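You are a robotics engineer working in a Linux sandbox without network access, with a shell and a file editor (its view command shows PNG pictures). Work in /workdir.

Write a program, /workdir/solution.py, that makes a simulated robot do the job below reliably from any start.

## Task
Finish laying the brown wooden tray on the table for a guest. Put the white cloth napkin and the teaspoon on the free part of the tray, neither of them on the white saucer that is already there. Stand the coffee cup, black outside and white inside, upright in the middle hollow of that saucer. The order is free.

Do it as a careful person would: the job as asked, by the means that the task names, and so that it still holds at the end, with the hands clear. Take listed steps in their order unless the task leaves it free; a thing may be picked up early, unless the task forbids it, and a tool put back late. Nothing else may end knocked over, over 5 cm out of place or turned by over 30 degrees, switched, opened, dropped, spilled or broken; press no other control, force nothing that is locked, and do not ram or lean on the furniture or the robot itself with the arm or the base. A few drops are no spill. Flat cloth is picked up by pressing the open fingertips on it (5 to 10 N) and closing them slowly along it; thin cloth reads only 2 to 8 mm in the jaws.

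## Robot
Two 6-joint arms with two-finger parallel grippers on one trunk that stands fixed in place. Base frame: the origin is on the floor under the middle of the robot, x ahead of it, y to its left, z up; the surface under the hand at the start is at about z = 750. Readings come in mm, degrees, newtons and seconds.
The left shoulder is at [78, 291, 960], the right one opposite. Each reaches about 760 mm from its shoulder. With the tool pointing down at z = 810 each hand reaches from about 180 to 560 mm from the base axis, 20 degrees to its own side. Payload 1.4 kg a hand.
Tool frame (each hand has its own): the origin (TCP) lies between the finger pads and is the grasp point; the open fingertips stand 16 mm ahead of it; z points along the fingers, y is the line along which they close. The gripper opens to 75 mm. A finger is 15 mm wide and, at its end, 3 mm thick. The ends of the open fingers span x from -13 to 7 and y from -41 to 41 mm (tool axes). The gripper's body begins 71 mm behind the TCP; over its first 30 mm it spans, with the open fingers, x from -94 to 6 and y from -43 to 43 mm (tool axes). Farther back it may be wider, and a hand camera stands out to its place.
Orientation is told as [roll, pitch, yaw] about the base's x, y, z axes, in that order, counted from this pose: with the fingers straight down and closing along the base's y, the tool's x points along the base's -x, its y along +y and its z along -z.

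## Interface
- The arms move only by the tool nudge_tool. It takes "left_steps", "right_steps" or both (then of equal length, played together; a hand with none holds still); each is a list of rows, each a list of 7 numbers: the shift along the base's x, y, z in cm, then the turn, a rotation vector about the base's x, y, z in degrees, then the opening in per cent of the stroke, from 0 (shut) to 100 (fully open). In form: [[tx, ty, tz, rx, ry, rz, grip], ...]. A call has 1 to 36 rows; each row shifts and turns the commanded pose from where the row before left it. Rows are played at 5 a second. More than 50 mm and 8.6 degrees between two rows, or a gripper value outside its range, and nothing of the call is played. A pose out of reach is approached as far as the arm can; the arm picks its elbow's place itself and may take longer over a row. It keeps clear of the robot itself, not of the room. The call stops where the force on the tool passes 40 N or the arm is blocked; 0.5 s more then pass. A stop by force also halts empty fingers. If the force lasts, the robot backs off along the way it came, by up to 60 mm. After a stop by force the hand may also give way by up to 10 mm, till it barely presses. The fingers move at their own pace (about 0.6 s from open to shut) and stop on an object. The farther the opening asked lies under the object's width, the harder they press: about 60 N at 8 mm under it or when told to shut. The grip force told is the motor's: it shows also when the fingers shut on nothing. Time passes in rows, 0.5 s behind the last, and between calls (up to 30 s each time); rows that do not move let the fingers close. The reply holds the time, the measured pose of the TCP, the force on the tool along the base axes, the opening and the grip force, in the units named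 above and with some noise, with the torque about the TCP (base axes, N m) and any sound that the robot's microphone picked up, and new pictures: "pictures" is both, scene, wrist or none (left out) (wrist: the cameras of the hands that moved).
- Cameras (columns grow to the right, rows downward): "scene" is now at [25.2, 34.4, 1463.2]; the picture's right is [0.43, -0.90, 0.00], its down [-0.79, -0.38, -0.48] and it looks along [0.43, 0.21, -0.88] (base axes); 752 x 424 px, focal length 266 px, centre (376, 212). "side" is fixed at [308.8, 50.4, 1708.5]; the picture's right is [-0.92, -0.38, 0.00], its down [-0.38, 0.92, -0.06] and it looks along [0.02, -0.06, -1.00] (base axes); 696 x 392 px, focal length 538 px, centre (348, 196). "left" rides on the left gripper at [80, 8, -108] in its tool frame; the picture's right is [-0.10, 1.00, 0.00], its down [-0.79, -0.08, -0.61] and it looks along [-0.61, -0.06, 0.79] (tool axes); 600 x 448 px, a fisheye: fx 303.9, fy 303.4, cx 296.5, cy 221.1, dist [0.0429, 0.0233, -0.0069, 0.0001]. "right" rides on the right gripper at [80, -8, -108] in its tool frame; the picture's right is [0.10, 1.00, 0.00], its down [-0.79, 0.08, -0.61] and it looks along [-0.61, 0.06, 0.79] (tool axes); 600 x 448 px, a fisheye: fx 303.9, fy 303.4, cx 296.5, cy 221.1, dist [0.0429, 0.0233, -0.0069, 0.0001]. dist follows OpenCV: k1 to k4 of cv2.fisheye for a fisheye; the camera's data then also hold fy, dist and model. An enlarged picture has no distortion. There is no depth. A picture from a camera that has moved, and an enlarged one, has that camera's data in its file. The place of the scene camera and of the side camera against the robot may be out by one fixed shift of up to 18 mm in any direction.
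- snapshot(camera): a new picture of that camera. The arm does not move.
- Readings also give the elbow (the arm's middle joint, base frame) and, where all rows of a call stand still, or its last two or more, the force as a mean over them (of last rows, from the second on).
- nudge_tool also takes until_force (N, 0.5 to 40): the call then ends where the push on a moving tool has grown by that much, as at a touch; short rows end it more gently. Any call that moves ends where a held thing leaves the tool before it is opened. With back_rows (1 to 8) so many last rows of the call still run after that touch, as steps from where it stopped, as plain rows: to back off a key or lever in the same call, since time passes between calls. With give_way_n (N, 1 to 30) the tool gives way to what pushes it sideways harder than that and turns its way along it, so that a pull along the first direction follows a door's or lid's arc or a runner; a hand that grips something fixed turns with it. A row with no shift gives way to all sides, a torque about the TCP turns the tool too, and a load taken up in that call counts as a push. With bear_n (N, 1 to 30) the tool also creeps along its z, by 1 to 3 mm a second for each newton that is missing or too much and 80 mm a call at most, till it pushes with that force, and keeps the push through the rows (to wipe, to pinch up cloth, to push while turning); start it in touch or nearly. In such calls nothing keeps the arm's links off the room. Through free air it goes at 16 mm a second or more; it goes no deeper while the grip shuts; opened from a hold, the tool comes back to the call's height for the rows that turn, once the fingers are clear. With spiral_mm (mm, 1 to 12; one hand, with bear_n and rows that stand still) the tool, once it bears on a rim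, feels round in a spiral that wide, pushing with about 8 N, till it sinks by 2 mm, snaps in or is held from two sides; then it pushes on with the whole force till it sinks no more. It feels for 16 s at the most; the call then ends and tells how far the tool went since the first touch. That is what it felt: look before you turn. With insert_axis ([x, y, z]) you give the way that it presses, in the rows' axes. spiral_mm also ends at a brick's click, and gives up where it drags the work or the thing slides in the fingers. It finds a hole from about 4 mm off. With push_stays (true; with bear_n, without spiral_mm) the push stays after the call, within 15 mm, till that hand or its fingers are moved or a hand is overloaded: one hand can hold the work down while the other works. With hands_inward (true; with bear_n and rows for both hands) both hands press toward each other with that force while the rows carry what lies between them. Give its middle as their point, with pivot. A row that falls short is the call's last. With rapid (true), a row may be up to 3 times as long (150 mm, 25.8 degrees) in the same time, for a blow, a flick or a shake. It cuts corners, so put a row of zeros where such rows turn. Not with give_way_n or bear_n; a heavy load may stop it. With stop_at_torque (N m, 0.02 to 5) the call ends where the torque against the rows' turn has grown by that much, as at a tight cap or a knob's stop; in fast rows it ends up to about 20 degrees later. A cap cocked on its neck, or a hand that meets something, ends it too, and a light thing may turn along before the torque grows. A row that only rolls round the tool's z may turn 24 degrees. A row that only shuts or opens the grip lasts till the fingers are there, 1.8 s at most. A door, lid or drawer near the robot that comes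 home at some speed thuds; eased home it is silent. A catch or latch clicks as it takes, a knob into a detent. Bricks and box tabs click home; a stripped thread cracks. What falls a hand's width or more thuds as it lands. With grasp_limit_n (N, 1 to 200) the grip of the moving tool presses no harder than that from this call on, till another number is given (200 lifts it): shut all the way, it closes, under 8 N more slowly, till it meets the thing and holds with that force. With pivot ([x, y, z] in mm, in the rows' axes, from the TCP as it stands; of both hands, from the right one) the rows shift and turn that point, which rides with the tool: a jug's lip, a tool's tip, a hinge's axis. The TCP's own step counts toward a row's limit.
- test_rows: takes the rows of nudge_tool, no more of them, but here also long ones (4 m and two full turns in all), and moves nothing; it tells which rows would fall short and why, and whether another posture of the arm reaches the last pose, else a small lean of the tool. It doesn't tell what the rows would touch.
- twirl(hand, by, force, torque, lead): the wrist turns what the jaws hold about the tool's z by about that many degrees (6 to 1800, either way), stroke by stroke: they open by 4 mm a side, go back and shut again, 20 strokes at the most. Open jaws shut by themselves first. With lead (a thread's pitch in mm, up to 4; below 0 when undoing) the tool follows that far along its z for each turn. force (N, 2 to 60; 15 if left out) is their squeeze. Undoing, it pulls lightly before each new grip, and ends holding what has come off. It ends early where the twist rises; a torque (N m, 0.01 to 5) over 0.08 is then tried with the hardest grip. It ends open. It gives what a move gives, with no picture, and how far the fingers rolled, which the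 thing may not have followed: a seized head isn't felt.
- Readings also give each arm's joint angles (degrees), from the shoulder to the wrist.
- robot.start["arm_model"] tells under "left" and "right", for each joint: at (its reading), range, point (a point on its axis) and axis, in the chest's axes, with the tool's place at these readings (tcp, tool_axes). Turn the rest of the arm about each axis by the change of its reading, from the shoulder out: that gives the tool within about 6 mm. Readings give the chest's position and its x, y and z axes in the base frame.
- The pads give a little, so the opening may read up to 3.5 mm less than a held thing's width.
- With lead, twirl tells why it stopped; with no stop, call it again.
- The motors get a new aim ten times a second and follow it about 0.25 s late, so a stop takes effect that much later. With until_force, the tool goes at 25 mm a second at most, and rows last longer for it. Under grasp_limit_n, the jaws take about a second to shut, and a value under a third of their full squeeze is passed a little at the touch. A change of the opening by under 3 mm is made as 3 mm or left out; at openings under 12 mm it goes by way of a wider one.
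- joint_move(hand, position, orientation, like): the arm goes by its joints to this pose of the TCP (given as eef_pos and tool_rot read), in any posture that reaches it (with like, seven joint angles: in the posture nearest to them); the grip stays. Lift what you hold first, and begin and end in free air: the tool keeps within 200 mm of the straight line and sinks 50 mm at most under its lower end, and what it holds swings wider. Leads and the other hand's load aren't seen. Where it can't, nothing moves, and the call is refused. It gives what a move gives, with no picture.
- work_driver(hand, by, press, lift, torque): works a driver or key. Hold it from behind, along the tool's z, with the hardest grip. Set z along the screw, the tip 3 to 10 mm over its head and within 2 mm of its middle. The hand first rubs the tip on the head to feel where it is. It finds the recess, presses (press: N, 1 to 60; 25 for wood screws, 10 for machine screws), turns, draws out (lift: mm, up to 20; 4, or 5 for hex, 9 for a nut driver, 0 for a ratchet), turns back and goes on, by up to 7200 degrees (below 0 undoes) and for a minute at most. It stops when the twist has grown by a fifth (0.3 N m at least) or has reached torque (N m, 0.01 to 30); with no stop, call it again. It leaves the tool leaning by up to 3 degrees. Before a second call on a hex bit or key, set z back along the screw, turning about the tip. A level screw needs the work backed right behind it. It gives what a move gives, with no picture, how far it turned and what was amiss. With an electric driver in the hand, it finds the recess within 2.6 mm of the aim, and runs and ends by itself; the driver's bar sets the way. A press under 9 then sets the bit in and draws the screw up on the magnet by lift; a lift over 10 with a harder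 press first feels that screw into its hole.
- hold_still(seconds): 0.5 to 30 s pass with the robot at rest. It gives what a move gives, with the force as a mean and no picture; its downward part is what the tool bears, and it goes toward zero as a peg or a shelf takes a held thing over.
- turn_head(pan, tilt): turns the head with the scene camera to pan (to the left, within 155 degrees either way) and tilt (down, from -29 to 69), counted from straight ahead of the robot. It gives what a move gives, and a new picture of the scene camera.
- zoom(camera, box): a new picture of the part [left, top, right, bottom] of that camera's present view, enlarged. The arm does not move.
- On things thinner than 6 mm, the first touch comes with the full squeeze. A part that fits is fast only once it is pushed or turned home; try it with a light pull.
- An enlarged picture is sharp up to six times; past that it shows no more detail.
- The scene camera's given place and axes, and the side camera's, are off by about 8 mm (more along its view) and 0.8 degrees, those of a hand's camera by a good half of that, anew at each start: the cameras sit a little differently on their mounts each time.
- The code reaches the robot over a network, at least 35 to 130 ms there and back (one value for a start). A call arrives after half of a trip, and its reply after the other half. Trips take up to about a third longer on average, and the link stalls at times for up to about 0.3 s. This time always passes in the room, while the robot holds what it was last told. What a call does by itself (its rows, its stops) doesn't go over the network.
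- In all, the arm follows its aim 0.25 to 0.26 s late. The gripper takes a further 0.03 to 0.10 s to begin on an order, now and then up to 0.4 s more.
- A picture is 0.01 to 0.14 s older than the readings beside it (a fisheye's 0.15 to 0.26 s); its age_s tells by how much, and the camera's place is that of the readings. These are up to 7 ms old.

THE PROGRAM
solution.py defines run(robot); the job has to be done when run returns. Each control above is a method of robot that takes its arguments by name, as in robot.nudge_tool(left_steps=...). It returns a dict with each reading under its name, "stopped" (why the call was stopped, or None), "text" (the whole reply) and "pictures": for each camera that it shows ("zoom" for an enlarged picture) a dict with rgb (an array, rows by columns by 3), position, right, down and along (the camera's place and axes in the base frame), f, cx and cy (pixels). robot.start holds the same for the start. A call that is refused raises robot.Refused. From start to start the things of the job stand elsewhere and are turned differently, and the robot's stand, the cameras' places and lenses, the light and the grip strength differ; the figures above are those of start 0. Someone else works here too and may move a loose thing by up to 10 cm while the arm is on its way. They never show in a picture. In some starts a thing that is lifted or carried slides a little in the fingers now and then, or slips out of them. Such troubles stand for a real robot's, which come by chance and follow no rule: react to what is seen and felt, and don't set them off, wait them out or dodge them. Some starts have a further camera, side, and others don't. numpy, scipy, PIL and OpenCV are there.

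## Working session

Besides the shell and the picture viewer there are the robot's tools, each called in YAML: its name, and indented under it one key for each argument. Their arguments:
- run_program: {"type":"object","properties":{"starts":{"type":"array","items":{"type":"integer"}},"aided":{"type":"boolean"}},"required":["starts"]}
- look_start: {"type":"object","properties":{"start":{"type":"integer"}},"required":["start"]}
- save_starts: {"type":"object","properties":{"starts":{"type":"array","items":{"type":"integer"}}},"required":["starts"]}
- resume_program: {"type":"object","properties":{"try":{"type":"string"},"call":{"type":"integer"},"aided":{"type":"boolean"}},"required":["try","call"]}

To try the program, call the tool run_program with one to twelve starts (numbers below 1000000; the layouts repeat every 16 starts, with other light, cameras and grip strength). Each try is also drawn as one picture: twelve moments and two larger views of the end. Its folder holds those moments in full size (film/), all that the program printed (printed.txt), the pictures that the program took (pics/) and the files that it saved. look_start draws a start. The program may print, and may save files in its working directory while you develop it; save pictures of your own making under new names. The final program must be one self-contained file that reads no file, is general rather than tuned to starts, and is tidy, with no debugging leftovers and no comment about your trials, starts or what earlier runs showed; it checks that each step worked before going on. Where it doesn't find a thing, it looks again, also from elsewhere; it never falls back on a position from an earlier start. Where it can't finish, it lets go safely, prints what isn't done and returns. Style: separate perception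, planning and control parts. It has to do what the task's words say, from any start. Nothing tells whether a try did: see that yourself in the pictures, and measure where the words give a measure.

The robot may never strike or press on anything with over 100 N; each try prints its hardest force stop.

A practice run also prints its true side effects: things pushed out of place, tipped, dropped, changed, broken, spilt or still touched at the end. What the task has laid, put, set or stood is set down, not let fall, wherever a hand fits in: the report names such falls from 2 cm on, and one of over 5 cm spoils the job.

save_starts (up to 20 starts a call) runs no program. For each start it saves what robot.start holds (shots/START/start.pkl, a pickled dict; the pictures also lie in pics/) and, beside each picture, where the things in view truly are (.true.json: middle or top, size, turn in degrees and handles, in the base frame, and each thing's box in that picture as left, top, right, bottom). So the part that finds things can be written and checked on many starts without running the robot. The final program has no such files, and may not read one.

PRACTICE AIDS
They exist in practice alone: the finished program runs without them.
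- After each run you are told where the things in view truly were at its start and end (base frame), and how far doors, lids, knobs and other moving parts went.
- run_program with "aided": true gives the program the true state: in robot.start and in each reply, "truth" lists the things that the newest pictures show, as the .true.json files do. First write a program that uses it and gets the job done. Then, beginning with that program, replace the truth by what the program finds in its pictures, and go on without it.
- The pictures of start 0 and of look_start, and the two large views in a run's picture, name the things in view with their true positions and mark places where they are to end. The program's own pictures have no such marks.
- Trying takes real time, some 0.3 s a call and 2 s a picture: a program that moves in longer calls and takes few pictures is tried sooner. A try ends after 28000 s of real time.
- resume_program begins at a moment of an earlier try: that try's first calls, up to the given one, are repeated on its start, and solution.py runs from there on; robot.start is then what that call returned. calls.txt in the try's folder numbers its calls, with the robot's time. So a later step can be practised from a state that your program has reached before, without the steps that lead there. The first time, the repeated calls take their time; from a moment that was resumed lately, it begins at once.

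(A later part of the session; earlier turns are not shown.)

```bash
cd /workdir && cat src/4_control.py; cat dev/build.sh dev/wrap.py
```

```text
# ======================================================================================
# Control
# ======================================================================================

CRUISE = 880.0              # the TCP's least height on the way between jobs
TRIES = 5                   # for each thing
HELD_GAP = {"napkin": (1.5, 14), "spoon": (2, 12), "cup": (3.5, 12)}


class Trouble(Exception):
    """A step didn't work. The hand withdraws, and the table is surveyed again."""


class Arm:
    """One arm. It rests off its command, so each move starts from where it is read to be."""

    def __init__(self, robot, hand):
        self.robot, self.hand = robot, hand
        self.reading = robot.start
        self.kinematics = Kinematics(robot.start, hand)
        self.shift, self.twist = np.zeros(3), np.eye(3)     # from the read pose to the true one
        self.command = self.read_pose
        self.opening = STROKE
        self.mount = find_mount(robot.start["pictures"][hand], self.read_pose, self.gap)

    def read(self, name):
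        return np.array(self.reading[f"{self.hand}_{name}"])

    @property
    def read_pose(self):
        rotation = Rotation.from_euler("xyz", self.read("tool_rot"), degrees=True).as_matrix()
        return Pose(self.read("eef_pos"), rotation @ FINGERS_DOWN)

    @property
    def pose(self):
        return Pose(self.read_pose.pos + self.shift, self.read_pose.axes @ self.twist)

    @property
    def gap(self):
        return float(self.read("finger_gap"))

    @property
    def lead(self):
        """How far the command runs ahead of the reading: a shift and a spin."""
        return np.concatenate(self.read_pose.step_to(self.command))

    @property
    def parts(self):
        return [self.pose.place(part) for part in gripper_parts(self.gap)]

    def send(self, steps, openings=None, **options):
        """Play steps, each a shift and a spin, with these openings."""
        openings = [self.opening] * len(steps) if openings is None else openings
        rows = [[float(value) for value in (*step[:3] / 10, *step[3:], 100 * opening / STROKE)]
                for step, opening in zip(steps, openings)]
        self.opening = openings[-1]
        for first in range(0, len(rows), 36):
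            self.reading = self.robot.nudge_tool(**{f"{self.hand}_steps": rows[first:first + 36]},
                                                 **options)
            if self.reading["stopped"]:
                raise Trouble(self.reading["stopped"])
        for step in steps:
            self.command = self.command.moved(step[:3], step[3:])

    def grip(self, openings, **options):
        self.send(np.zeros((len(openings), 6)), list(openings), **options)

    def follow(self, waypoints, stride):
        """Lead the tool through the waypoints, by at most a stride a row, and let it come to rest."""
        poses = [self.pose]
        for waypoint in waypoints:
            poses += poses[-1].line_to(waypoint, stride, min(8, 2 + stride / 5))
        steps = [np.concatenate(a.step_to(b)) for a, b in zip(poses, poses[1:])]
        self.send(steps + [np.zeros(6)])

    def reach(self, pose, near=2.0, stride=15):
        """Go to the pose, and push on against friction and sagging till the hand is near it."""
        def miss():
            shift, spin = self.pose.step_to(pose)
            return np.hypot(length(shift), 1.5 * length(spin))

        idle = 0
        for attempt in range(8):
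            before = miss()
            if before < near:
                return
            self.follow([pose], stride)
            idle += miss() if attempt and miss() > 0.75 * before else 0
            if idle > 45:
                raise Trouble("the hand doesn't get to its aim")

    def travel(self, pose):
        """Rise clear of the things, and go to the pose along the joints' own way."""
        if self.pose.pos[2] < CRUISE - 15:
            self.follow([self.pose.at_height(CRUISE + 10)], 20)
        first, last = self.read("joint angles")[self.kinematics.joints], self.kinematics.solve(pose)
        count = int(np.ceil(max(abs(last - first) / [3, 4, 5, 6, 7, 7]))) + 1
        way = [self.kinematics.forward(angles)[0] for angles in np.linspace(first, last, count)[1:]]
        floor = min(CRUISE, pose.pos[2])
        self.follow([step.at_height(max(floor, step.pos[2])) for step in way], 40)

    def descend(self, pose, beyond=0.0):
        """Come down on the pose and up to so far beyond it; tells whether the hand met something."""
        pressed = 0
        while (height := self.pose.pos[2] - pose.pos[2]) > 1 - beyond:
            step = min(np.clip(height / 2, 5, 14), height + beyond)
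            self.follow([pose.raised(height - step)], max(2.5, step / 3))
            short = self.pose.pos[2] - pose.pos[2] - (height - step)
            pressed = pressed + short if short > step / 2 else 0
            if pressed > (7 if beyond and height < 10 else 22):
                return True
        return False

    def ease_off(self, height):
        """Take the weight off the fingertips till they have risen by so much."""
        top = self.pose.pos[2] + height
        for _ in range(8):
            if self.pose.pos[2] < top:
                self.send([np.array([0, 0, 3.5, 0, 0, 0])])

    def park(self):
        side = np.sign(self.kinematics.base[1])
        self.travel(from_above([310, 460 * side, 1000], 30 * side, 10))

    def look(self):
        """A view from the hand's camera, without the gripper itself."""
        self.grip([self.opening] * 2, pictures="wrist")
        view = View(self.reading["pictures"][self.hand]).seen_from(self.pose @ self.mount)
        return view.without(self.parts[:3], 6)

    def believe(self, pose):
        """Take this as the tool's true pose, unless it is further off than the arm ever is."""
        shift, spin = self.read_pose.step_to(pose)
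        plausible = length(shift) < 50 and length(spin) < 10
        if plausible:
            self.shift, self.twist = shift, self.read_pose.axes.T @ pose.axes
        return plausible

    def locate(self, scout, load=()):
        """Find the hand's true pose from the table's grain; tells whether that worked."""
        view = scout.bare(self.look(), 8).without([self.pose.place(part) for part in load], 8)
        camera = scout.grain.locate(view, self.pose.pos)
        return camera is not None and self.believe(camera @ self.mount.inverse())


class Transfer:
    """Carries out one plan: approach, take, carry, put."""

    def __init__(self, arm, scout, plan):
        self.arm, self.scout, self.plan = arm, scout, plan
        self.name = plan.thing.shape.name
        self.grasp = plan.grasp
        self.lifted = False
        self.free_lead = None       # the arm's lead before it took the thing's weight

    def run(self):
        try:
            self.approach()
            self.take()
            self.carry()
            {"napkin": self.put_napkin, "spoon": self.put_spoon, "cup": self.put_cup}[self.name]()
        except Trouble:
            if self.lifted and self.holds():
                self.put_back()
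            raise

    def holds(self):
        least, most = HELD_GAP[self.name]
        return least < self.arm.gap < most

    def check_hold(self):
        if not self.holds():
            raise Trouble(f"it isn't in the fingers ({self.arm.gap:.1f} mm between them)")

    def approach(self):
        """Hover just over the thing, and aim at it as the hand's own camera now sees it."""
        arm, thing = self.arm, self.plan.thing
        arm.opening = self.plan.opening
        arm.travel(self.grasp.raised(HOVER))
        located = arm.locate(self.scout)
        arm.reach(self.grasp.raised(46 if thing.shape is CUP else 36), near=4)
        view = arm.look()
        seen = settle(view, thing, 15 if located else 36, 12)
        if thing.shape is CUP and seen.score > LIKELY:
            seen = measure_cup([view], seen, *((2.5, 1) if located else (8, 4)))
        if seen.score > (LIKELY + 0.1 if thing.shape.exact else LIKELY):
            if length(seen.pos - thing.pos) > (12 if located else 45):
                raise Trouble("it has been moved")
            if thing.shape is CUP:
                standing = Pose([*seen.pos[:2], thing.pos[2]], thing.pose.axes)
                arm.believe(standing @ seen.pose.inverse() @ arm.pose)
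                seen = replace(seen, pose=standing)
            self.grasp = seen.pose @ thing.pose.inverse() @ self.grasp
        elif not self.scout.doubted(thing):
            self.scout.doubts.append(thing)
            raise Trouble("the hand doesn't see it where the head did")
        arm.reach(self.grasp.at_height(arm.pose.pos[2] - 6))

    def take(self):
        arm, opening = self.arm, self.plan.opening
        if self.name == "spoon":
            if not arm.descend(self.grasp, 12) or arm.pose.pos[2] > self.grasp.pos[2] + 16:
                raise Trouble("the fingertips don't find the surface beside it")
            arm.ease_off(2)
        elif arm.descend(self.grasp.raised(8 if self.name == "napkin" else 0)):
            raise Trouble("the fingers meet something on the way down")
        self.free_lead = arm.lead
        if self.name == "napkin":
            arm.grip([opening] * 3 + list(np.linspace(opening, 0, 20)), bear_n=7)
        else:
            arm.grip(list(np.linspace(opening, 0, 8)[1:]) + [0, 0])
        if not self.holds():
            gap = arm.gap
            arm.grip([opening] * 4)
            raise Trouble(f"the grasp missed ({gap:.1f} mm between the fingers)")

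    def carry(self):
        arm, route = self.arm, self.plan.route
        self.lifted = True
        arm.reach(self.grasp.at_height(route[0].pos[2]), near=5, stride=8)
        self.check_hold()
        arm.follow(route[1:], 15)
        arm.reach(route[-1], near=5)
        self.check_hold()

    def touch_down(self, pose):
        if not self.arm.descend(pose, 16):
            raise Trouble("nothing bears it")
        self.check_hold()

    def let_go(self, opening):
        """Hand the weight over, so that the arm doesn't spring, then open slowly and rise."""
        arm = self.arm
        if self.name == "cup":
            arm.send([(self.free_lead - arm.lead) / 5] * 5)
        arm.grip(list(np.linspace(arm.gap + 3, opening, int(opening / 5))) + [opening])
        self.lifted = False
        arm.follow([arm.pose.raised(50)], 8)

    def put_back(self):
        """Return the thing to where it was taken from."""
        arm, route = self.arm, self.plan.route
        nearest = np.argmin([length(pose.pos - arm.pose.pos) for pose in route])
        try:
            arm.follow([arm.pose.at_height(route[nearest].pos[2])] + route[nearest::-1], 12)
            arm.descend(self.grasp, 16)
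        finally:
            self.let_go(self.plan.opening)

    def put_napkin(self):
        self.arm.locate(self.scout, [HANGING_CLOTH])
        self.arm.reach(self.plan.release.at_height(self.arm.pose.pos[2] - 6), near=4)
        self.touch_down(self.plan.release.raised(3))
        self.let_go(STROKE)

    def put_spoon(self):
        self.arm.locate(self.scout, [self.plan.grasp.inverse().place(self.plan.thing.body)])
        self.arm.reach(self.plan.release.at_height(self.arm.pose.pos[2] - 6), near=3)
        self.touch_down(self.plan.release.raised(1))
        self.let_go(22)

    def put_cup(self):
        """Steer the cup over the hollow by what the head sees, set it down, and check the seat."""
        arm = self.arm
        taken = self.plan.grasp.inverse() @ self.plan.thing.pose
        for height in (26, 12, 10, 10):
            for _ in range(3):
                cup, release = self.sight_cup(taken)
                shift, spin = arm.pose.step_to(release.raised(height))
                if length(shift[:2]) < 2.5 and length(spin) < 2 and abs(shift[2]) < 5:
                    break
                arm.reach(release.raised(height), near=1.5, stride=5)
            if height > 20:
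                continue
            self.touch_down(release)
            cup, release = self.sight_cup(taken, standing=True)
            if seat_error(cup, self.scout.scene["saucer"]) < 3.5:
                break
            arm.reach(arm.pose.raised(10), near=3, stride=4)
        else:
            self.touch_down(release)
        self.let_go(self.plan.opening)

    def sight_cup(self, taken, standing=False):
        """The held cup as the head sees it, and the tool's pose that would stand it in the hollow."""
        arm, scene = self.arm, self.scout.scene
        self.check_hold()
        guess = Thing(CUP, arm.pose @ taken)
        if standing:
            guess = replace(guess, pose=guess.pose.at_height(scene["saucer"].pos[2] + HOLLOW + 0.5))
        cup, saucer = self.scout.track_cup(guess, arm.parts)
        if saucer.score < LIKELY - 0.1:
            raise Trouble("the saucer isn't where it was")
        cup = cup if cup.score > LIKELY else guess
        seated = Pose(saucer.pos + HOLLOW * UP, turn(cup.pose.yaw * UP))
        return cup, seated @ cup.pose.inverse() @ arm.pose


class Job:
    """Surveys the table, lays the next thing, and goes on till the survey shows all in place."""

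    def __init__(self, robot):
        self.robot = robot
        self.arms = {hand: Arm(robot, hand) for hand in ("left", "right")}
        for arm in self.arms.values():
            arm.park()
        self.scout = Scout(robot, self.look_from_hands)

    def look_from_hands(self):
        views = []
        for arm in self.arms.values():
            side = np.sign(arm.kinematics.base[1])
            for place, yaw in (([430, 230 * side, 970], 0), ([280, 90 * side, 970], -35 * side)):
                arm.travel(from_above(place, yaw, 10))
                views.append(arm.look())
            arm.park()
        return views

    def next_plan(self, tries):
        scene = self.scout.scene
        eye = self.scout.head.corrected(self.scout.head.whole)
        for name in ORDER:
            if {name, "tray", "saucer"} <= scene.keys() and tries[name] < TRIES:
                plan = None if is_laid(scene, name) else make_plan(scene, name, self.arms, eye)
                if plan:
                    return plan
        return None

    def work(self):
        tries = dict.fromkeys(ORDER, 0)
        while plan := self.next_plan(tries):
            name, arm = plan.thing.shape.name, self.arms[plan.hand]
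            tries[name] += 1
            try:
                Transfer(arm, self.scout, plan).run()
            except (Trouble, self.robot.Refused) as trouble:
                print(f"The {name}: {trouble}. Looking again.")
            arm.park()
            self.scout.survey()

    def report(self):
        scene = self.scout.scene
        for name in Scout.SHAPES:
            if name not in scene:
                print(f"Not done: the {name} can't be found.")
            elif name in ORDER and not is_laid(scene, name):
                print(f"Not done: the {name} isn't in its place.")
        if all(is_laid(scene, name) for name in ORDER):
            print("The tray is laid.")


def run(robot):
    try:
        job = Job(robot)
        job.work()
        job.report()
    except (Trouble, robot.Refused) as trouble:
        print(f"Not done: the tray isn't fully laid, because an arm was stopped ({trouble}).")
cd /workdir; cat src/[0-9]*.py > solution.py; [ "$1" = final ] || cat dev/wrap.py >> solution.py; python3 -m py_compile solution.py && wc -l solution.py


# ---------------- development wrapper (not part of the final program)
import pickle as _pk, time as _tm, traceback as _tb
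np.set_printoptions(precision=1,suppress=True,linewidth=200)
_LOG=[]; _NOTE=[]; _T={}
def _say(*a): _NOTE.append(f'[{len(_LOG)}] '+' '.join(str(x) for x in a))
class _Rob:
    def __init__(s,r): s._r=r; s.start=r.start; s.Refused=r.Refused; _LOG.append(('start',{},r.start))
    def __getattr__(s,n):
        def f(**k):
            r=getattr(s._r,n)(**k); _LOG.append((n,k,r))
            for t in r.get('truth',[]) or []: _T[t['name']+('T' if 'top' in t and t['name']=='saucer' else '')]=t
            return r
        return f
def _hook(cls,name,after):
    old=getattr(cls,name)
    def new(s,*a,**k):
        r=old(s,*a,**k); after(s,r,*a,**k); return r
    setattr(cls,name,new)
def _th(t): return f'{t.shape.name} {t.pos} yaw {t.pose.yaw:.0f} tilt {t.pose.tilt:.1f} sc {t.score:.2f}'
def _tr(name):
    t=_T.get({'cup':'coffee cup','spoon':'teaspoon','napkin':'cloth napkin'}[name]); 
    if not t: return ''
    if name=='cup': return f"TRUE rel {np.array(t['centre'][:2])-14.5*heading(t['yaw'])[:2]-_T['saucerT']['top'][:2]} tilt {t['tilt']} z {t['foot_top_z']}"
    return f"TRUE {t['centre']} {t.get('yaw')}"
_hook(Scout,'survey',lambda s,r,*a:_say('SURVEY',' | '.join(_th(t) for t in s.scene.values()),[n for n in ORDER if is_laid(s.scene,n)]))
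_hook(Head,'calibrate',lambda s,r,*a:_say('head',s.error))
_hook(Scout,'track_cup',lambda s,r,g,p:_say('  track rel',r[0].pos-r[1].pos-7*UP,f'tilt {r[0].pose.tilt:.1f} sc {r[0].score:.2f}/{r[1].score:.2f} guess',g.pos-r[1].pos-7*UP,_tr('cup')))
_hook(Arm,'locate',lambda s,r,*a:_say('  locate',s.hand,r,s.shift,Pose([0,0,0]).step_to(Pose([0,0,0],s.twist))[1]))
_hook(Arm,'descend',lambda s,r,p,*a:_say('  descend',r,s.pose.pos-p.pos,s.pose.step_to(p)[1],'lead',s.lead,'F',s.read('contact_force')))
_hook(Arm,'reach',lambda s,r,p,**k:_say('  reach',s.pose.pos-p.pos,s.pose.step_to(p)[1],'lead',s.lead))
_hook(Transfer,'approach',lambda s,r:_say(' approached, shift',s.plan.grasp.step_to(s.grasp)))
_hook(Transfer,'take',lambda s,r:_say(' took gap',s.arm.gap))
_hook(Transfer,'carry',lambda s,r:_say(' carried gap',s.arm.gap))
_hook(Transfer,'let_go',lambda s,r,o:_say(' let go; goal',s.plan.goal.pos))
_hook(Job,'next_plan',lambda s,p,t:p and _say('PLAN',p.thing.shape.name,p.hand,f'open {p.opening:.0f} tilt {p.grasp.tilt:.0f}/{p.release.tilt:.0f} route {len(p.route)} z {p.route[0].pos[2]:.0f}'))
_settle=settle
def settle(view,thing,reach,swing=0.):
    r=_settle(view,thing,reach,swing)
    if view.fisheye is not None: _say('  hand sees',r.pos-thing.pos,f'{wrap(r.pose.yaw-thing.pose.yaw):.1f} sc {r.score:.2f}')
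    return r
_print=print
def print(*a): _say('PRINT',*a); _print(*a)
_run=run
def run(robot):
    t=_tm.process_time()
    try: _run(_Rob(robot))
    except Exception: _say(_tb.format_exc()); raise
    finally:
        _say('cpu',round(_tm.process_time()-t)); open('notes.txt','w').write('\n'.join(_NOTE)+'\n')
        for n,k,r in _LOG: r.pop('text',None)
        _pk.dump(_LOG,open('log.pkl','wb'))
```

run_program:
  starts: [1,4,9,14]
  aided: true

```text
start 1: the program ran to its end; ended at 535 s after 405 calls; force stops 0; side effects: none; picture: runs/013_start1/film.png
truly, at the start (base frame, mm): cloth napkin middle [393.0, -49.0, 752.0], its own corners [[401.0, 30.0, 751.0], [387.0, 23.0, 753.0], [392.0, 21.0, 753.0], [396.0, 24.0, 755.0]], 28% lying open; tray top [554.0, -131.0, 754.0], turned -134.0 degrees; teaspoon middle [444.0, 85.0, 757.0], turned 111.0 degrees; coffee cup middle [690.0, 153.0, 784.0], turned 97.0 degrees; saucer top [611.0, -101.0, 761.0], turned -135.0 degrees; wooden tray middle [554.0, -131.0, 757.0], turned -134.0 degrees; saucer middle [611.0, -101.0, 765.0], turned -135.0 degrees
truly, at the end (base frame, mm): cloth napkin middle [512.0, -217.0, 759.0], its own corners [[520.0, -140.0, 755.0], [505.0, -147.0, 757.0], [509.0, -150.0, 757.0], [514.0, -146.0, 759.0]], 26% lying open; tray top [554.0, -131.0, 754.0], turned -134.0 degrees; teaspoon middle [459.0, -125.0, 761.0], turned 38.0 degrees; coffee cup middle [607.0, -90.0, 797.0], turned 151.0 degrees; saucer top [609.0, -102.0, 761.0], turned -133.0 degrees
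The cup: it has been moved. Looking again.
The cup: it has been moved. Looking again.
Not done: the cup isn't in its place.

start 4: the program ran to its end; ended at 257 s after 193 calls; force stops 0; side effects: none; picture: runs/013_start4/film.png
truly, at the start (base frame, mm): cloth napkin middle [393.0, 22.0, 752.0], its own corners [[401.0, 100.0, 751.0], [387.0, 94.0, 753.0], [392.0, 92.0, 753.0], [396.0, 94.0, 755.0]], 28% lying open; tray top [554.0, -61.0, 754.0], turned -134.0 degrees; teaspoon middle [462.0, 201.0, 757.0], turned -156.0 degrees; coffee cup middle [666.0, 335.0, 784.0], turned -12.0 degrees; saucer top [611.0, -30.0, 761.0], turned -135.0 degrees; wooden tray middle [554.0, -61.0, 757.0], turned -134.0 degrees; saucer middle [611.0, -30.0, 765.0], turned -135.0 degrees
truly, at the end (base frame, mm): cloth napkin middle [523.0, -137.0, 762.0], its own corners [[517.0, -73.0, 755.0], [512.0, -71.0, 756.0], [517.0, -73.0, 757.0], [521.0, -70.0, 758.0]], 23% lying open; tray top [554.0, -61.0, 754.0], turned -134.0 degrees; teaspoon middle [462.0, -49.0, 761.0], turned -130.0 degrees; coffee cup middle [627.0, -37.0, 796.0], turned -27.0 degrees; saucer top [612.0, -30.0, 761.0], turned -135.0 degrees; wooden tray middle [554.0, -61.0, 757.0], turned -134.0 degrees; saucer middle [612.0, -30.0, 765.0], turned -135.0 degrees
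The tray is laid.

start 9: the program ran to its end; ended at 295 s after 217 calls; force stops 0; side effects: none; picture: runs/013_start9/film.png
truly, at the start (base frame, mm): cloth napkin middle [393.0, 22.0, 752.0], its own corners [[401.0, 100.0, 751.0], [387.0, 94.0, 753.0], [392.0, 92.0, 753.0], [396.0, 94.0, 755.0]], 28% lying open; tray top [554.0, -61.0, 754.0], turned -134.0 degrees; teaspoon middle [443.0, 140.0, 757.0], turned -21.0 degrees; coffee cup middle [645.0, 295.0, 784.0], turned 96.0 degrees; saucer top [611.0, -30.0, 761.0], turned -135.0 degrees; wooden tray middle [554.0, -61.0, 757.0], turned -134.0 degrees; saucer middle [611.0, -30.0, 765.0], turned -135.0 degrees
truly, at the end (base frame, mm): cloth napkin middle [515.0, -143.0, 759.0], its own corners [[523.0, -66.0, 756.0], [507.0, -73.0, 757.0], [511.0, -76.0, 757.0], [515.0, -73.0, 760.0]], 26% lying open; tray top [554.0, -61.0, 754.0], turned -134.0 degrees; teaspoon middle [461.0, -55.0, 761.0], turned 42.0 degrees; coffee cup middle [626.0, -26.0, 796.0], turned 24.0 degrees; saucer top [615.0, -32.0, 761.0], turned -138.0 degrees
The cup: it has been moved. Looking again.
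The tray is laid.

start 14: the program ran to its end; ended at 296 s after 327 calls; force stops 0; side effects: none; picture: runs/013_start14/film.png
truly, at the start (base frame, mm): cloth napkin middle [393.0, -49.0, 752.0], its own corners [[401.0, 29.0, 751.0], [387.0, 23.0, 753.0], [392.0, 21.0, 753.0], [396.0, 24.0, 755.0]], 28% lying open; tray top [554.0, -132.0, 754.0], turned -134.0 degrees; teaspoon middle [474.0, 64.0, 757.0], turned -45.0 degrees; coffee cup middle [555.0, 154.0, 784.0], turned 31.0 degrees; saucer top [611.0, -101.0, 761.0], turned -135.0 degrees; wooden tray middle [554.0, -132.0, 757.0], turned -134.0 degrees; saucer middle [611.0, -101.0, 765.0], turned -135.0 degrees
truly, at the end (base frame, mm): cloth napkin middle [516.0, -212.0, 759.0], its own corners [[523.0, -136.0, 755.0], [509.0, -143.0, 758.0], [514.0, -143.0, 758.0], [515.0, -142.0, 760.0]], 26% lying open; tray top [554.0, -131.0, 754.0], turned -134.0 degrees; teaspoon middle [461.0, -127.0, 761.0], turned -133.0 degrees; coffee cup middle [555.0, 154.0, 784.0], turned 31.0 degrees; saucer top [611.0, -101.0, 761.0], turned -135.0 degrees; wooden tray middle [554.0, -131.0, 757.0], turned -134.0 degrees; saucer middle [611.0, -101.0, 765.0], turned -135.0 degrees
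The napkin: the hand doesn't get to its aim. Looking again.
The napkin: the hand doesn't get to its aim. Looking again.
The napkin: the hand doesn't get to its aim. Looking again.
The napkin: the hand doesn't get to its aim. Looking again.
Not done: the cup can't be found.
Not done: the napkin isn't in its place.
```

```bash
cd /workdir && cat runs/013_start1/notes.txt | cut -c1-330
```

```text
[9] head [ 0.   0.  -4.3  0.3  0.1  0. ]
[14] SURVEY tray [ 558.3 -141.7  750. ] yaw 46 tilt 0.0 sc 0.77 | saucer [ 614.2 -110.8  754. ] yaw 0 tilt 0.0 sc 0.99 | cup [696.2 128.3 749.9] yaw 100 tilt 0.4 sc 0.99 | spoon [448.6  77.5 750. ] yaw 110 tilt 0.0 sc 0.96 | napkin [397. -58. 750.] yaw 44 tilt 0.0 sc 0.94 []
[14] PLAN napkin right open 75 tilt 0/0 route 17 z 830
[16]   locate right True [  4.6 -10.    3.6] [-0.7  2.1  2.8]
[18]   reach [-1.3 -1.  -3. ] [ 0.1 -0.2 -0.1] lead [-1.1 -0.5 -1.4 -0.6  0.1  0.3]
[19]   hand sees [0. 0. 0.] 0.0 sc 0.95
[21]   reach [1.1 0.6 0.7] [-0.1  0.4 -0.1] lead [-2.4 -1.4 -4.6 -0.7  0.6  0.2]
[21]  approached, shift (array([-0.,  0.,  0.]), array([0., 0., 0.]))
[25]   descend False [-1.1 -0.8 -1.7] [ 0.2 -0.4 -0. ] lead [-0.7  0.4 -3.4 -0.2  0.2  0.1] F [-3.9 -3.2  1.5]
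[26]  took gap 3.6
[28]   reach [ 0.7 -1.1 -0.1] [0.8 0.1 0.2] lead [ 2.5  4.1 31.2  0.7 -1.   0.1]
[30]   reach [-0.6 -0.7  0. ] [-0.2 -0.5 -0.1] lead [-1.1 -0.1 21.1 -0.1  0.3  0.2]
[30]  carried gap 3.6
[31]   locate right True [ 4.2 -9.8  3.2] [-1.5  1.6  2.4]
[32]   reach [-0.4  0.   0.8] [-0.2  0.  -0.2] lead [-0.8  0.  20.2 -0.2  0.4  0. ]
[39]   descend True [1.1 0.2 0.9] [-0.1  0.3  0.1] lead [-4.   1.3  8.7 -0.2  0.9  0.3] F [-1.7 -0.9  4.4]
[41]  let go; goal [ 517.9 -223.   754. ]
[54] SURVEY tray [ 557.7 -141.7  750. ] yaw 45 tilt 0.0 sc 0.78 | saucer [ 614.2 -110.8  754. ] yaw 0 tilt 0.0 sc 0.99 | cup [696.3 128.2 749.9] yaw 100 tilt 0.4 sc 0.99 | spoon [448.6  77.5 750. ] yaw 110 tilt 0.0 sc 0.95 | napkin [ 518.6 -228.4  754. ] yaw 45 tilt 0.0 sc 0.90 ['napkin']
[54] PLAN spoon left open 34 tilt 0/26 route 19 z 800
[56]   locate left True [ 5.8 -1.8  4.2] [ 0.8  0.7 -2.1]
[58]   reach [-0.6  0.6 -1.5] [-0.1 -0.2  0.2] lead [-2.2 -0.2 -5.   0.7  0.3 -0.4]
[59]   hand sees [ 0.2 -1.1  0. ] 0.0 sc 0.95
[60]   reach [-0.2  0.5 -0.6] [-0.2 -0.2  0.2] lead [-1.9 -0.5 -4.5  0.4  0.  -0.2]
[60]  approached, shift (array([ 0.2, -1.1,  0. ]), array([0., 0., 0.]))
[65]   descend True [-0.7 -0.2  5. ] [-0.2 -0.2  0.2] lead [ -1.1   0.6 -18.6   0.4   0.2   0.4] F [-7.7  5.3  6.2]
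[73]  took gap 6.3
[75]   reach [ 1.5 -0.9  2.9] [0.1 0.4 0.1] lead [ 1.4 -2.1  7.1 -0.7 -0.8 -0.1]
[77]   reach [ 0.3 -3.2  1.8] [0.5 0.1 0.4] lead [-1.1 -2.2 -3.  -0.  -0.3 -0.3]
[77]  carried gap 6.3
[78]   locate left True [ 5.9  3.5 -3.4] [ 1.9 -0.  -1.6]
[79]   reach [-0.7  0.3 -1.3] [-0.  -0.4  0.3] lead [-0.4 -2.6 -1.7 -0.  -0.6  0. ]
[83]   descend True [ 2.5 -2.1  9.4] [0.5 0.7 0.1] lead [ -7.6   6.6 -18.7   2.    1.7  -0.1] F [ 2.4 -3.3  2.9]
[85]  let go; goal [ 465.1 -133.1  754. ]
[98] SURVEY tray [ 557.7 -141.7  750. ] yaw 45 tilt 0.0 sc 0.77 | saucer [ 614.2 -110.8  754. ] yaw 0 tilt 0.0 sc 0.99 | cup [696.2 128.2 749.9] yaw 100 tilt 0.4 sc 0.99 | spoon [ 463.3 -133.3  754. ] yaw 39 tilt 0.0 sc 0.93 | napkin [ 518.5 -228.2  754. ] yaw 45 tilt 0.0 sc 0.91 ['napkin', 'spoon']
[98] PLAN cup left open 42 tilt 56/56 route 19 z 852
[100]   locate left True [ 6.7  2.  -1.8] [ 1.4  0.6 -2.1]
[102]   reach [ 0.6 -1.1  0.5] [-0.   0.2  0.4] lead [-3.9 -1.3 -8.2  0.   0.8 -0.1]
[103]   hand sees [5.8 5.  0. ] 0.0 sc 0.55
[105]   reach [ 0.5 -0.5 -1.5] [0.2 0.  0. ] lead [-0.3  2.2 -2.1  0.2 -0.2  0.5]
[105]  approached, shift (array([ 6.9,  4.9, -0. ]), array([-0.,  0.,  0.]))
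[110]   descend False [-0.2  0.1  0.7] [-0. -0.  0.] lead [-3.1  0.8 -8.6 -0.   0.6  0.3] F [1.5 0.1 1.8]
[111]  took gap 9.9
[114]   reach [0.9 0.8 0.8] [-0.  -0.4 -0.5] lead [12.3 -4.7 37.2 -1.3 -6.4 -1. ]
[116]   reach [-0.6  1.1  0.6] [-0.3 -0.1 -0.4] lead [  8.  -11.5  21.2  -2.6  -4.2  -0.4]
[116]  carried gap 9.6
[117]   track rel [-5.  -9.2 31.7] tilt 1.1 sc 0.28/0.99 guess [-1.   1.8 31.6] TRUE rel [-11.    0.5] tilt 0 z [787.0, 856.0]
[118]   reach [-0.3  0.4 -1.1] [-0.2 -0.1 -0. ] lead [  8.3 -11.9  22.3  -2.8  -4.3  -0.4]
[119]   track rel [ 3.2 -7.4 24.7] tilt 0.9 sc 0.17/0.99 guess [-0.5  0.7 24.9] TRUE rel [-11.   -0.5] tilt 0 z [780.0, 850.0]
[120]   track rel [-3.  -9.7 25. ] tilt 1.3 sc 0.28/0.99 guess [-0.4  0.7 24.9] TRUE rel [-11.   -0.5] tilt 0 z [780.0, 850.0]
[127]   reach [ 0.2 -0.2  0.6] [-0.1 -0.1  0.1] lead [  9.8 -11.6  31.9  -3.   -4.7  -0.3]
[128]   track rel [ -5.4 -10.   12.7] tilt 1.4 sc 0.33/0.99 guess [ 0.1 -0.1 12.6] TRUE rel [-10.   -1.5] tilt 0 z [767.0, 837.0]
[131]   descend True [ 1.1 -0.9  8.5] [ 0.3  0.6 -0.1] lead [ 6.9 -8.2 18.1 -2.3 -3.4 -0.6] F [-0.7 -0.3 -1.4]
[132]   track rel [  1.3 -11.9   0.6] tilt 1.2 sc 0.31/0.99 guess [ 1.7 -1.1  0.5] TRUE rel [-9.  -2.5] tilt 1 z [763.0, 834.0]
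[135]  let go; goal [ 614.2 -110.8  761. ]
[148] SURVEY tray [ 557.7 -141.1  750. ] yaw 46 tilt 0.0 sc 0.72 | saucer [ 614.8 -110.6  754. ] yaw 0 tilt 0.0 sc 0.74 | cup [ 606.6 -115.1  761. ] yaw -96 tilt 3.4 sc 0.87 | spoon [ 463.3 -133.3  754. ] yaw 39 tilt 0.0 sc 0.94 | napkin [ 518.5 -228.4  754. ] yaw 45 tilt 0.0 sc 0.91 ['napkin', 'spoon']
[148] PLAN cup right open 42 tilt 32/35 route 19 z 851
[150]   locate right True [  3.1 -10.7   0.3] [-0.4  2.4  2.6]
[155]   reach [-1.6 -0.9 -2.7] [ 0.2 -0.4 -0.1] lead [ 1.2  5.1 34.7  0.7 -0.8  0.4]
[156]   hand sees [3.6 2.5 0. ] 0.0 sc 0.62
[158]   reach [0.  0.4 0.7] [ 0.1  0.  -0.2] lead [-1.   2.  19.9 -0.6  0.4 -0. ]
[158]  approached, shift (array([ 0.2,  2.3, -0. ]), array([-0.,  0., -0.]))
[162]   descend False [-0.4  0.1 -2.5] [ 0.1 -0.2 -0. ] lead [-2.5  0.7 20.9 -0.3  0.2  0.2] F [0.6 0.3 0.7]
[163]  took gap 7.9
[166]   reach [0.7 0.9 1.8] [-0.3 -0.  -0.3] lead [10.7  5.7 50.2  1.4 -4.4 -0.6]
[168]   reach [ 1.8 -2.2 -3.4] [-0.8 -0.6 -0.3] lead [ 9.2  8.7 44.8  1.1 -3.4  0.4]
[168]  carried gap 7.9
[169]   track rel [16.5 -4.9 30.7] tilt 6.7 sc 0.97/0.99 guess [ 1.7 -0.8 28.5] TRUE rel [ 3.1 -3.1] tilt 6 z [790.0, 874.0]
[171]   reach [0.  0.7 0.4] [-0.  -0.1  0.1] lead [ 7.3  8.8 36.1  2.  -2.3  0.4]
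[172]   track rel [ 1.1  1.4 27.7] tilt 0.4 sc 0.99/0.99 guess [-14.6   4.3  25.9] TRUE rel [-8.9  2.9] tilt 1 z [796.0, 866.0]
[173]   track rel [ 1.1  1.4 27.7] tilt 0.4 sc 0.99/0.99 guess [-14.6   4.3  25.9] TRUE rel [-8.9  2.9] tilt 1 z [796.0, 866.0]
[181]   reach [-1.   0.4  0.3] [-0.  -0.5 -0. ] lead [10.6  7.7 50.   2.1 -3.6  0.2]
[182]   track rel [-2.8  1.5 12.2] tilt 0.6 sc 0.91/0.99 guess [-17.5   3.9  10.8] TRUE rel [-10.9   1.9] tilt 1 z [780.0, 852.0]
[183]   reach [-0.5  0.9  0.6] [-0.2 -0.2 -0. ] lead [11.1  6.8 49.4  1.9 -3.9  0.2]
[184]   track rel [-0.8  1.2 12.7] tilt 0.2 sc 0.94/0.99 guess [-15.5   2.8  11.3] TRUE rel [-9.9  1.9] tilt 1 z [781.0, 852.0]
[187]   descend True [ 0.  -0.7  7.4] [-0.1  0.2  0.2] lead [ 9.   7.8 38.3  1.6 -2.5  0.1] F [-6.2 -1.1 -2.3]
[188]   track rel [ 6.4 -1.4  2.2] tilt 0.9 sc 0.90/0.99 guess [-14.3   1.1   0.5] TRUE rel [-8.9 -0.1] tilt 0 z [777.0, 846.0]
[194]   reach [ 0.5 -0.3  2.4] [-0.1  0.3 -0. ] lead [10.3  6.8 49.5  1.8 -3.4 -0. ]
[195]   track rel [ 0.3 -0.5 20.1] tilt 0.4 sc 0.97/0.99 guess [-13.8   1.5  18.4] TRUE rel [-7.9 -0.1] tilt 0 z [788.0, 857.0]
[198]   reach [ 0.1 -0.  -0.5] [-0.  -0.1  0.1] lead [ 8.   6.6 36.2  1.6 -2.4  0. ]
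[199]   track rel [ 1.7 -0.3  9.4] tilt 0.3 sc 0.91/0.99 guess [-13.7   2.    8. ] TRUE rel [-7.9 -0.1] tilt 1 z [778.0, 849.0]
[205]   descend True [ 3.1  1.2 -8.7] [-0.3  0.9  0.1] lead [ 0.7  6.7 24.1  1.1 -0.1  0.1] F [-3.  -0.3 -1.6]
[206]   track rel [-4.8 -0.3  0.6] tilt 0.5 sc 0.81/0.99 guess [-11.3   3.1   0.5] TRUE rel [-5.9 -0.1] tilt 0 z [761.0, 830.0]
[212]   reach [0.8 0.  0.5] [-0.1  0.2  0. ] lead [12.1  9.5 55.1  2.  -3.9  0.3]
[213]   track rel [ 4.1 -0.7  1.4] tilt 1.0 sc 0.87/0.99 guess [-10.3   3.3   0.4] TRUE rel [-4.9  0.9] tilt 0 z [770.0, 839.0]
[218]   reach [-0.3  0.  -0.9] [0.2 0.  0.1] lead [ 9.7 10.1 47.9  2.  -3.4  0.3]
[219]   track rel [ 1.  -0.6  9.5] tilt 0.2 sc 0.93/0.99 guess [-14.6   3.9   8.2] TRUE rel [-7.9  0.9] tilt 1 z [778.0, 848.0]
[222]   descend True [0.5 0.1 4.4] [-0.2  0.4  0.1] lead [ 9.4  9.6 38.1  1.8 -2.4  0.4] F [-2.1 -0.7 -2.1]
[223]   track rel [4.  0.4 2. ] tilt 0.8 sc 0.91/0.99 guess [-14.5   4.8   0.5] TRUE rel [-8.   1.6] tilt 0 z [774.0, 843.0]
[226]  let go; goal [ 614.8 -110.6  761. ]
[233] SURVEY tray [ 557.7 -141.1  750. ] yaw 45 tilt 0.0 sc 0.72 | saucer [ 614.4 -110.8  754. ] yaw 0 tilt 0.0 sc 0.77 | cup [ 601.6 -114.6  761. ] yaw -96 tilt 4.4 sc 0.79 | spoon [ 463.3 -133.3  754. ] yaw 39 tilt 0.0 sc 0.93 | napkin [ 518.5 -228.2  754. ] yaw 45 tilt 0.0 sc 0.91 ['napkin', 'spoon']
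[233] PLAN cup right open 42 tilt 39/43 route 5 z 852
[235]   locate right True [  2.3 -11.7  -0.5] [-1.5  0.9  2.3]
[237]   reach [ 1.1 -0.3  0.4] [-0.1  0.1  0.2] lead [-0.9  0.2 18.  -0.3  0.8 -0.1]
[238]   hand sees [ 1.1 -1.7  0. ] 0.0 sc 0.96
[239]   reach [-0.2  0.1 -1.3] [ 0.1 -0.3  0.1] lead [-0.7  0.2 19.4 -0.2  0.5 -0.1]
[239]  approached, shift (array([ 0. , -1.4,  0. ]), array([ 0.,  0., -0.]))
[244]   descend False [ 0.7  0.3 -0.4] [-0.   0.2 -0.1] lead [-0.7 -0.9 19.  -0.6  0.4 -0.2] F [0.1 1.5 1.7]
[245]  took gap 7.6
[248]   reach [-2.   0.3 -1.7] [-0.1 -0.7 -0.2] lead [15.2  4.5 58.7  1.1 -5.1 -0.4]
[250]   reach [ 1.8 -0.2  3.9] [-0.   0.7  0.4] lead [ 7.8  5.9 36.4  0.1 -2.3 -0.2]
[250]  carried gap 7.3
[251]   track rel [ 1.1  6.2 34.8] tilt 2.6 sc 0.45/0.96 guess [ 3.   1.6 34.8] TRUE rel [10.7  3. ] tilt 9 z [779.0, 874.0]
[256]   reach [ 0.3 -1.3 -0.5] [ 0.3  0.  -0. ] lead [11.1  3.3 56.   0.8 -4.  -0.7]
[257]   track rel [-0.5  1.5 25.8] tilt 0.4 sc 0.44/0.99 guess [ 3.5 -6.8 25.8] TRUE rel [ 8.8 -0.8] tilt 7 z [772.0, 861.0]
[259]   reach [-0.5 -1.1 -0.6] [0.1 0.3 0.1] lead [11.8  6.5 55.   1.2 -3.8 -0.1]
[260]   track rel [-2.9  3.7 25.4] tilt 2.2 sc 0.44/0.99 guess [-0.3 -1.2 25.4] TRUE rel [5.7 1. ] tilt 9 z [770.0, 863.0]
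[261]   track rel [-2.5  3.6 25.4] tilt 2.3 sc 0.46/0.99 guess [-0.3 -1.2 25.4] TRUE rel [5.7 1. ] tilt 9 z [770.0, 863.0]
[264]   reach [-0.1  0.4 -0.7] [-0.1 -0.2 -0.3] lead [ 9.8 -0.2 36.9 -0.6 -2.6 -0.7]
[265]   track rel [-1.1  3.7 11.3] tilt 0.6 sc 0.38/0.99 guess [ 2.2 -4.3 11.4] TRUE rel [7.8 1.2] tilt 7 z [759.0, 846.0]
[273]   reach [0.4 0.4 1.8] [-0.1  0.2  0. ] lead [10.2  2.4 45.9 -0.2 -3.2 -0.6]
[274]   track rel [-3.1  9.7 13.5] tilt 4.1 sc 0.37/0.99 guess [ 0.6  0.5 13.7] TRUE rel [5.7 3. ] tilt 8 z [760.0, 851.0]
[278]   descend True [3.3 0.5 5.4] [-0.2  0.9 -0. ] lead [ 6.1  0.6 31.1 -0.2 -1.7 -0.5] F [1.7 1.3 0.4]
[279]   track rel [5.5 6.6 0.5] tilt 2.6 sc 0.37/0.99 guess [4.2 0.7 0.5] TRUE rel [7.7 4. ] tilt 8 z [752.0, 843.0]
[282]  let go; goal [ 614.4 -110.8  761. ]
[318]   hand sees [3.3 1.4 0. ] 0.0 sc 0.40
[318]   hand sees [-7.5  4.2  0. ] 0.0 sc 0.86
[320] SURVEY tray [ 557.7 -141.7  750. ] yaw 45 tilt 0.0 sc 0.67 | saucer [ 613.1 -111.9  754. ] yaw 0 tilt 0.0 sc 0.73 | cup [ 647.8 -110.3  761.2] yaw 76 tilt 5.4 sc 0.79 | spoon [ 463.3 -133.3  754. ] yaw 39 tilt 0.0 sc 0.93 | napkin [ 518.3 -228.1  754. ] yaw 45 tilt 0.0 sc 0.91 ['napkin', 'spoon']
[320] PLAN cup right open 42 tilt 39/35 route 5 z 848
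[322]   locate right True [  1.1 -12.8   1.9] [-1.3  0.9  2.3]
[324]   reach [-0.3 -0.4 -3.1] [ 0.  -0.2  0. ] lead [-1.8  3.1 19.9  0.1  0.7  0. ]
[325]   hand sees [-18.7   9.2   0. ] 0.0 sc 0.78
[325] PRINT The cup: it has been moved. Looking again.
[361]   hand sees [ 3.3 -2.5  0. ] 0.0 sc 0.41
[361]   hand sees [-13.3   3.3   0. ] 0.0 sc 0.87
[363] SURVEY tray [ 557.7 -141.1  750. ] yaw 45 tilt 0.0 sc 0.67 | saucer [ 612.  -111.5  754. ] yaw 0 tilt 0.0 sc 0.73 | cup [ 646.5 -111.3  761.2] yaw 76 tilt 5.3 sc 0.80 | spoon [ 463.3 -133.3  754. ] yaw 39 tilt 0.0 sc 0.93 | napkin [ 518.6 -228.1  754. ] yaw 45 tilt 0.0 sc 0.91 ['napkin', 'spoon']
[363] PLAN cup right open 42 tilt 39/35 route 5 z 848
[365]   locate right True [  1.1 -13.2   2.3] [-1.2  0.9  2.5]
[367]   reach [-0.   0.1 -2.3] [-0.1 -0.1  0.2] lead [-0.2  2.4 21.3 -0.3  0.9  0.1]
[368]   hand sees [-17.5  10.2   0. ] 0.0 sc 0.82
[368] PRINT The cup: it has been moved. Looking again.
[404]   hand sees [-3.3  4.2  0. ] 0.0 sc 0.48
[404]   hand sees [-15.    4.2   0. ] 0.0 sc 0.86
[406] SURVEY tray [ 557.7 -141.7  750. ] yaw 45 tilt 0.0 sc 0.67 | saucer [ 612.  -111.8  754. ] yaw 0 tilt 0.0 sc 0.73 | cup [ 647.3 -111.1  761.2] yaw 76 tilt 5.2 sc 0.81 | spoon [ 463.3 -133.3  754. ] yaw 39 tilt 0.0 sc 0.93 | napkin [ 518.6 -228.1  754. ] yaw 45 tilt 0.0 sc 0.91 ['napkin', 'spoon']
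[406] PRINT Not done: the cup isn't in its place.
[406] cpu 59
```

```bash
cd /workdir && cat runs/013_start14/notes.txt | cut -c1-330
```

```text
[9] head [0.  0.  4.3 0.5 0.9 0. ]
[14] SURVEY tray [ 547.5 -130.   750. ] yaw 45 tilt 0.0 sc 0.72 | saucer [ 605.8 -100.   754. ] yaw 0 tilt 0.0 sc 0.98 | cup [543.7 150.8 750.1] yaw 28 tilt 0.3 sc 0.78 | spoon [473.6  67.5 750. ] yaw -46 tilt 0.0 sc 0.70 | napkin [387.8 -41.6 750. ] yaw 45 tilt 0.0 sc 0.84 []
[14] PLAN napkin right open 75 tilt 0/0 route 17 z 830
[16]   locate right True [-1.6  5.9  1.9] [-0.2  0.3  0.8]
[18]   reach [-0.   0.1 -1.9] [ 0.2  0.  -0.5] lead [-1.7 -3.6 -4.7 -0.6  0.5 -0.2]
[19]   hand sees [ 2.5 -2.5  0. ] -1.7 sc 0.93
[20]   reach [-0.3 -0.5  1.1] [ 0.2  0.  -0.2] lead [-1.4 -3.1 -5.7 -0.4  0.5 -0.4]
[20]  approached, shift (array([ 2.5, -2.5,  0. ]), array([ 0. ,  0. , -1.7]))
[23]   descend False [-2.2 -1.6 -1.9] [ 0.3 -0.4  0.2] lead [ 0.7 -0.3 -3.9 -0.1  0.2 -0.3] F [-1.5 -2.2  2.5]
[24]  took gap 5.1
[26]   reach [ 3.  -1.1 -0.4] [0.6 0.1 0.2] lead [ 0.8  3.4 30.9  0.8 -0.8  0.2]
[28]   reach [0.2 0.9 0.2] [-0.3 -0.1 -0.3] lead [ 0.7 -1.4 19.9  0.   0.3  0. ]
[28]  carried gap 4.6
[29]   locate right True [-7.3  1.9  1.5] [-0.5 -0.2  0.2]
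[30]   reach [ 0.7 -1.7  0.3] [-0.1 -0.1 -0.1] lead [-0.   0.4 19.6 -0.1  0.3 -0.1]
[37]   descend True [ 0.4  0.4 -0.2] [-0.   0.1 -0.1] lead [-3.4  0.6  7.5  0.2  0.9  0.1] F [-0.8  0.   4.3]
[39]  let go; goal [ 509.2 -208.3  754. ]
[52] SURVEY tray [ 547.5 -130.   750. ] yaw 45 tilt 0.0 sc 0.73 | saucer [ 605.8 -100.   754. ] yaw 0 tilt 0.0 sc 0.99 | cup [543.7 150.7 750.1] yaw 28 tilt 0.4 sc 0.77 | spoon [473.6  67.5 750. ] yaw -46 tilt 0.0 sc 0.67 | napkin [ 513.3 -211.5  754. ] yaw 43 tilt 0.0 sc 0.91 ['napkin']
[52] PLAN spoon left open 34 tilt 0/18 route 25 z 800
[54]   locate left True [-1.  -0.2  0.5] [ 0.1 -3.1  3.1]
[55]   reach [-0.3 -0.7  3.3] [ 0.2 -0.1  0.3] lead [ 1.3  0.6 -6.6  0.5  0.3  0.1]
[56]   hand sees [ 0.2 -0.8  0. ] 0.0 sc 0.89
[57]   reach [-0.3  0.3 -0.9] [ 0.  -0.4  0.3] lead [ 1.6  0.2 -5.7  0.5 -0.1  0.3]
[57]  approached, shift (array([ 0.2, -0.8,  0. ]), array([ 0.,  0., -0.]))
[62]   descend True [0.2 0.2 2.3] [-0.1  0.1 -0.1] lead [ -1.4   1.  -15.1  -0.1   0.3  -0.5] F [ 7.  -4.7  4.9]
[70]  took gap 6.6
[72]   reach [ 1.2 -0.3  3. ] [0.4 0.6 0.1] lead [ 0.8 -2.3  7.2 -0.6 -0.6  0.2]
[74]   reach [ 0.5 -1.   2.7] [ 0.2 -0.4  0.2] lead [-3.2 -1.8 -7.6  0.4  0.  -0.2]
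[74]  carried gap 6.6
[75]   locate left True [-8.1 -5.5  3.2] [-2.3 -0.7  3.2]
[77]   reach [-1.1  0.4 -2.5] [-0.4  0.2 -0.1] lead [ 0.2 -1.  -1.8 -0.3  0.3 -0.3]
[82]   descend True [ 3.2 -1.7  2.3] [ 0.6  0.7 -0.1] lead [ -6.8   3.8 -15.3   1.2   1.3   0. ] F [ 1.7 -2.   2.8]
[84]  let go; goal [ 454.9 -120.9  754. ]
[118]   hand sees [1.9 1.7 0. ] 1.5 sc 0.51
[118]   hand sees [5.8 3.3 0. ] 0.2 sc 0.33
[118]   hand sees [ 3.3 -2.7  0. ] -1.1 sc 0.30
[125]   hand sees [-0.8  0.   0. ] 0.0 sc 0.85
[132]   hand sees [-2.   3.7  0. ] 0.0 sc 0.38
[132]   hand sees [-4.6 13.1  0. ] 0.0 sc 0.53
[136] SURVEY tray [ 544.4 -128.3  750. ] yaw 45 tilt 0.0 sc 0.51 | saucer [ 601.7 -100.   754. ] yaw 0 tilt 0.0 sc 0.85 | cup [580.1 -89.4 761.1] yaw -87 tilt 12.1 sc 0.73 | spoon [ 454.2 -125.   754. ] yaw -134 tilt 0.0 sc 0.92 | napkin [352.1  28.7 750. ] yaw 44 tilt 0.0 sc 0.64 ['spoon']
[136] PLAN napkin right open 72 tilt 0/0 route 23 z 830
[138]   locate right True [-5.6  0.6  3.1] [-0.3 -0.4  0.7]
[140] PRINT The napkin: the hand doesn't get to its aim. Looking again.
[177]   hand sees [5.  3.9 0. ] 0.0 sc 0.83
[184]   hand sees [-4.2  5.6  0. ] 0.0 sc 0.42
[184]   hand sees [-8.6 13.7  0. ] 0.0 sc 0.43
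[184]   hand sees [-15.4   2.5   0. ] 0.0 sc 0.15
[186] SURVEY tray [ 547.7 -130.   750. ] yaw 45 tilt 0.0 sc 0.51 | saucer [ 605.  -103.6  754. ] yaw 0 tilt 0.0 sc 0.83 | spoon [ 454.2 -125.   754. ] yaw -134 tilt 0.0 sc 0.92 | napkin [351.9  28.8 750. ] yaw 44 tilt 0.0 sc 0.64 ['spoon']
[186] PLAN napkin right open 72 tilt 0/0 route 23 z 830
[188]   locate right True [-5.4  0.7  3.1] [-0.3 -0.3  0.7]
[190] PRINT The napkin: the hand doesn't get to its aim. Looking again.
[227]   hand sees [-8.9 15.   0. ] 0.0 sc 0.70
[233]   hand sees [-5.  -3.3  0. ] 0.0 sc 0.38
[233]   hand sees [ 7.5 11.9  0. ] 0.0 sc 0.16
[233]   hand sees [-11.7  17.    0. ] 0.0 sc 0.38
[235] SURVEY tray [ 547.5 -130.   750. ] yaw 45 tilt 0.0 sc 0.57 | saucer [ 598.6 -102.5  754. ] yaw 0 tilt 0.0 sc 0.70 | spoon [ 454.2 -125.   754. ] yaw -134 tilt 0.0 sc 0.92 | napkin [351.9  27.4 750. ] yaw 45 tilt 0.0 sc 0.63 ['spoon']
[235] PLAN napkin right open 68 tilt 0/0 route 23 z 830
[237]   locate right True [-5.3  0.5  3. ] [-0.2 -0.3  0.8]
[239] PRINT The napkin: the hand doesn't get to its aim. Looking again.
[279]   hand sees [-4.8  6.2  0. ] 0.0 sc 0.41
[279]   hand sees [ 1.7 -0.2  0. ] 0.0 sc 0.88
[281] SURVEY tray [ 547.5 -130.   750. ] yaw 45 tilt 0.0 sc 0.62 | saucer [605.4 -99.8 754. ] yaw 0 tilt 0.0 sc 0.51 | cup [544.2 150.2 750.1] yaw 120 tilt 1.4 sc 0.81 | spoon [ 454.2 -125.   754. ] yaw -134 tilt 0.0 sc 0.92 | napkin [352.1  28.9 750. ] yaw 44 tilt 0.0 sc 0.65 ['spoon']
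[281] PLAN napkin right open 72 tilt 0/0 route 23 z 830
[283]   locate right True [-5.   1.1  3.1] [-0.2 -0.4  0.8]
[285] PRINT The napkin: the hand doesn't get to its aim. Looking again.
[326]   hand sees [-2.3  3.3  0. ] 0.0 sc 0.39
[326]   hand sees [6.7 0.8 0. ] 0.0 sc 0.41
[326]   hand sees [-15.    3.8   0. ] 0.0 sc 0.36
[328] SURVEY tray [ 547.5 -130.   750. ] yaw 45 tilt 0.0 sc 0.58 | saucer [ 605.  -100.4  754. ] yaw 0 tilt 0.0 sc 0.53 | spoon [ 454.2 -125.   754. ] yaw -134 tilt 0.0 sc 0.92 | napkin [352.5  28.8 750. ] yaw 45 tilt 0.0 sc 0.64 ['spoon']
[328] PRINT Not done: the cup can't be found.
[328] PRINT Not done: the napkin isn't in its place.
[328] cpu 55
```

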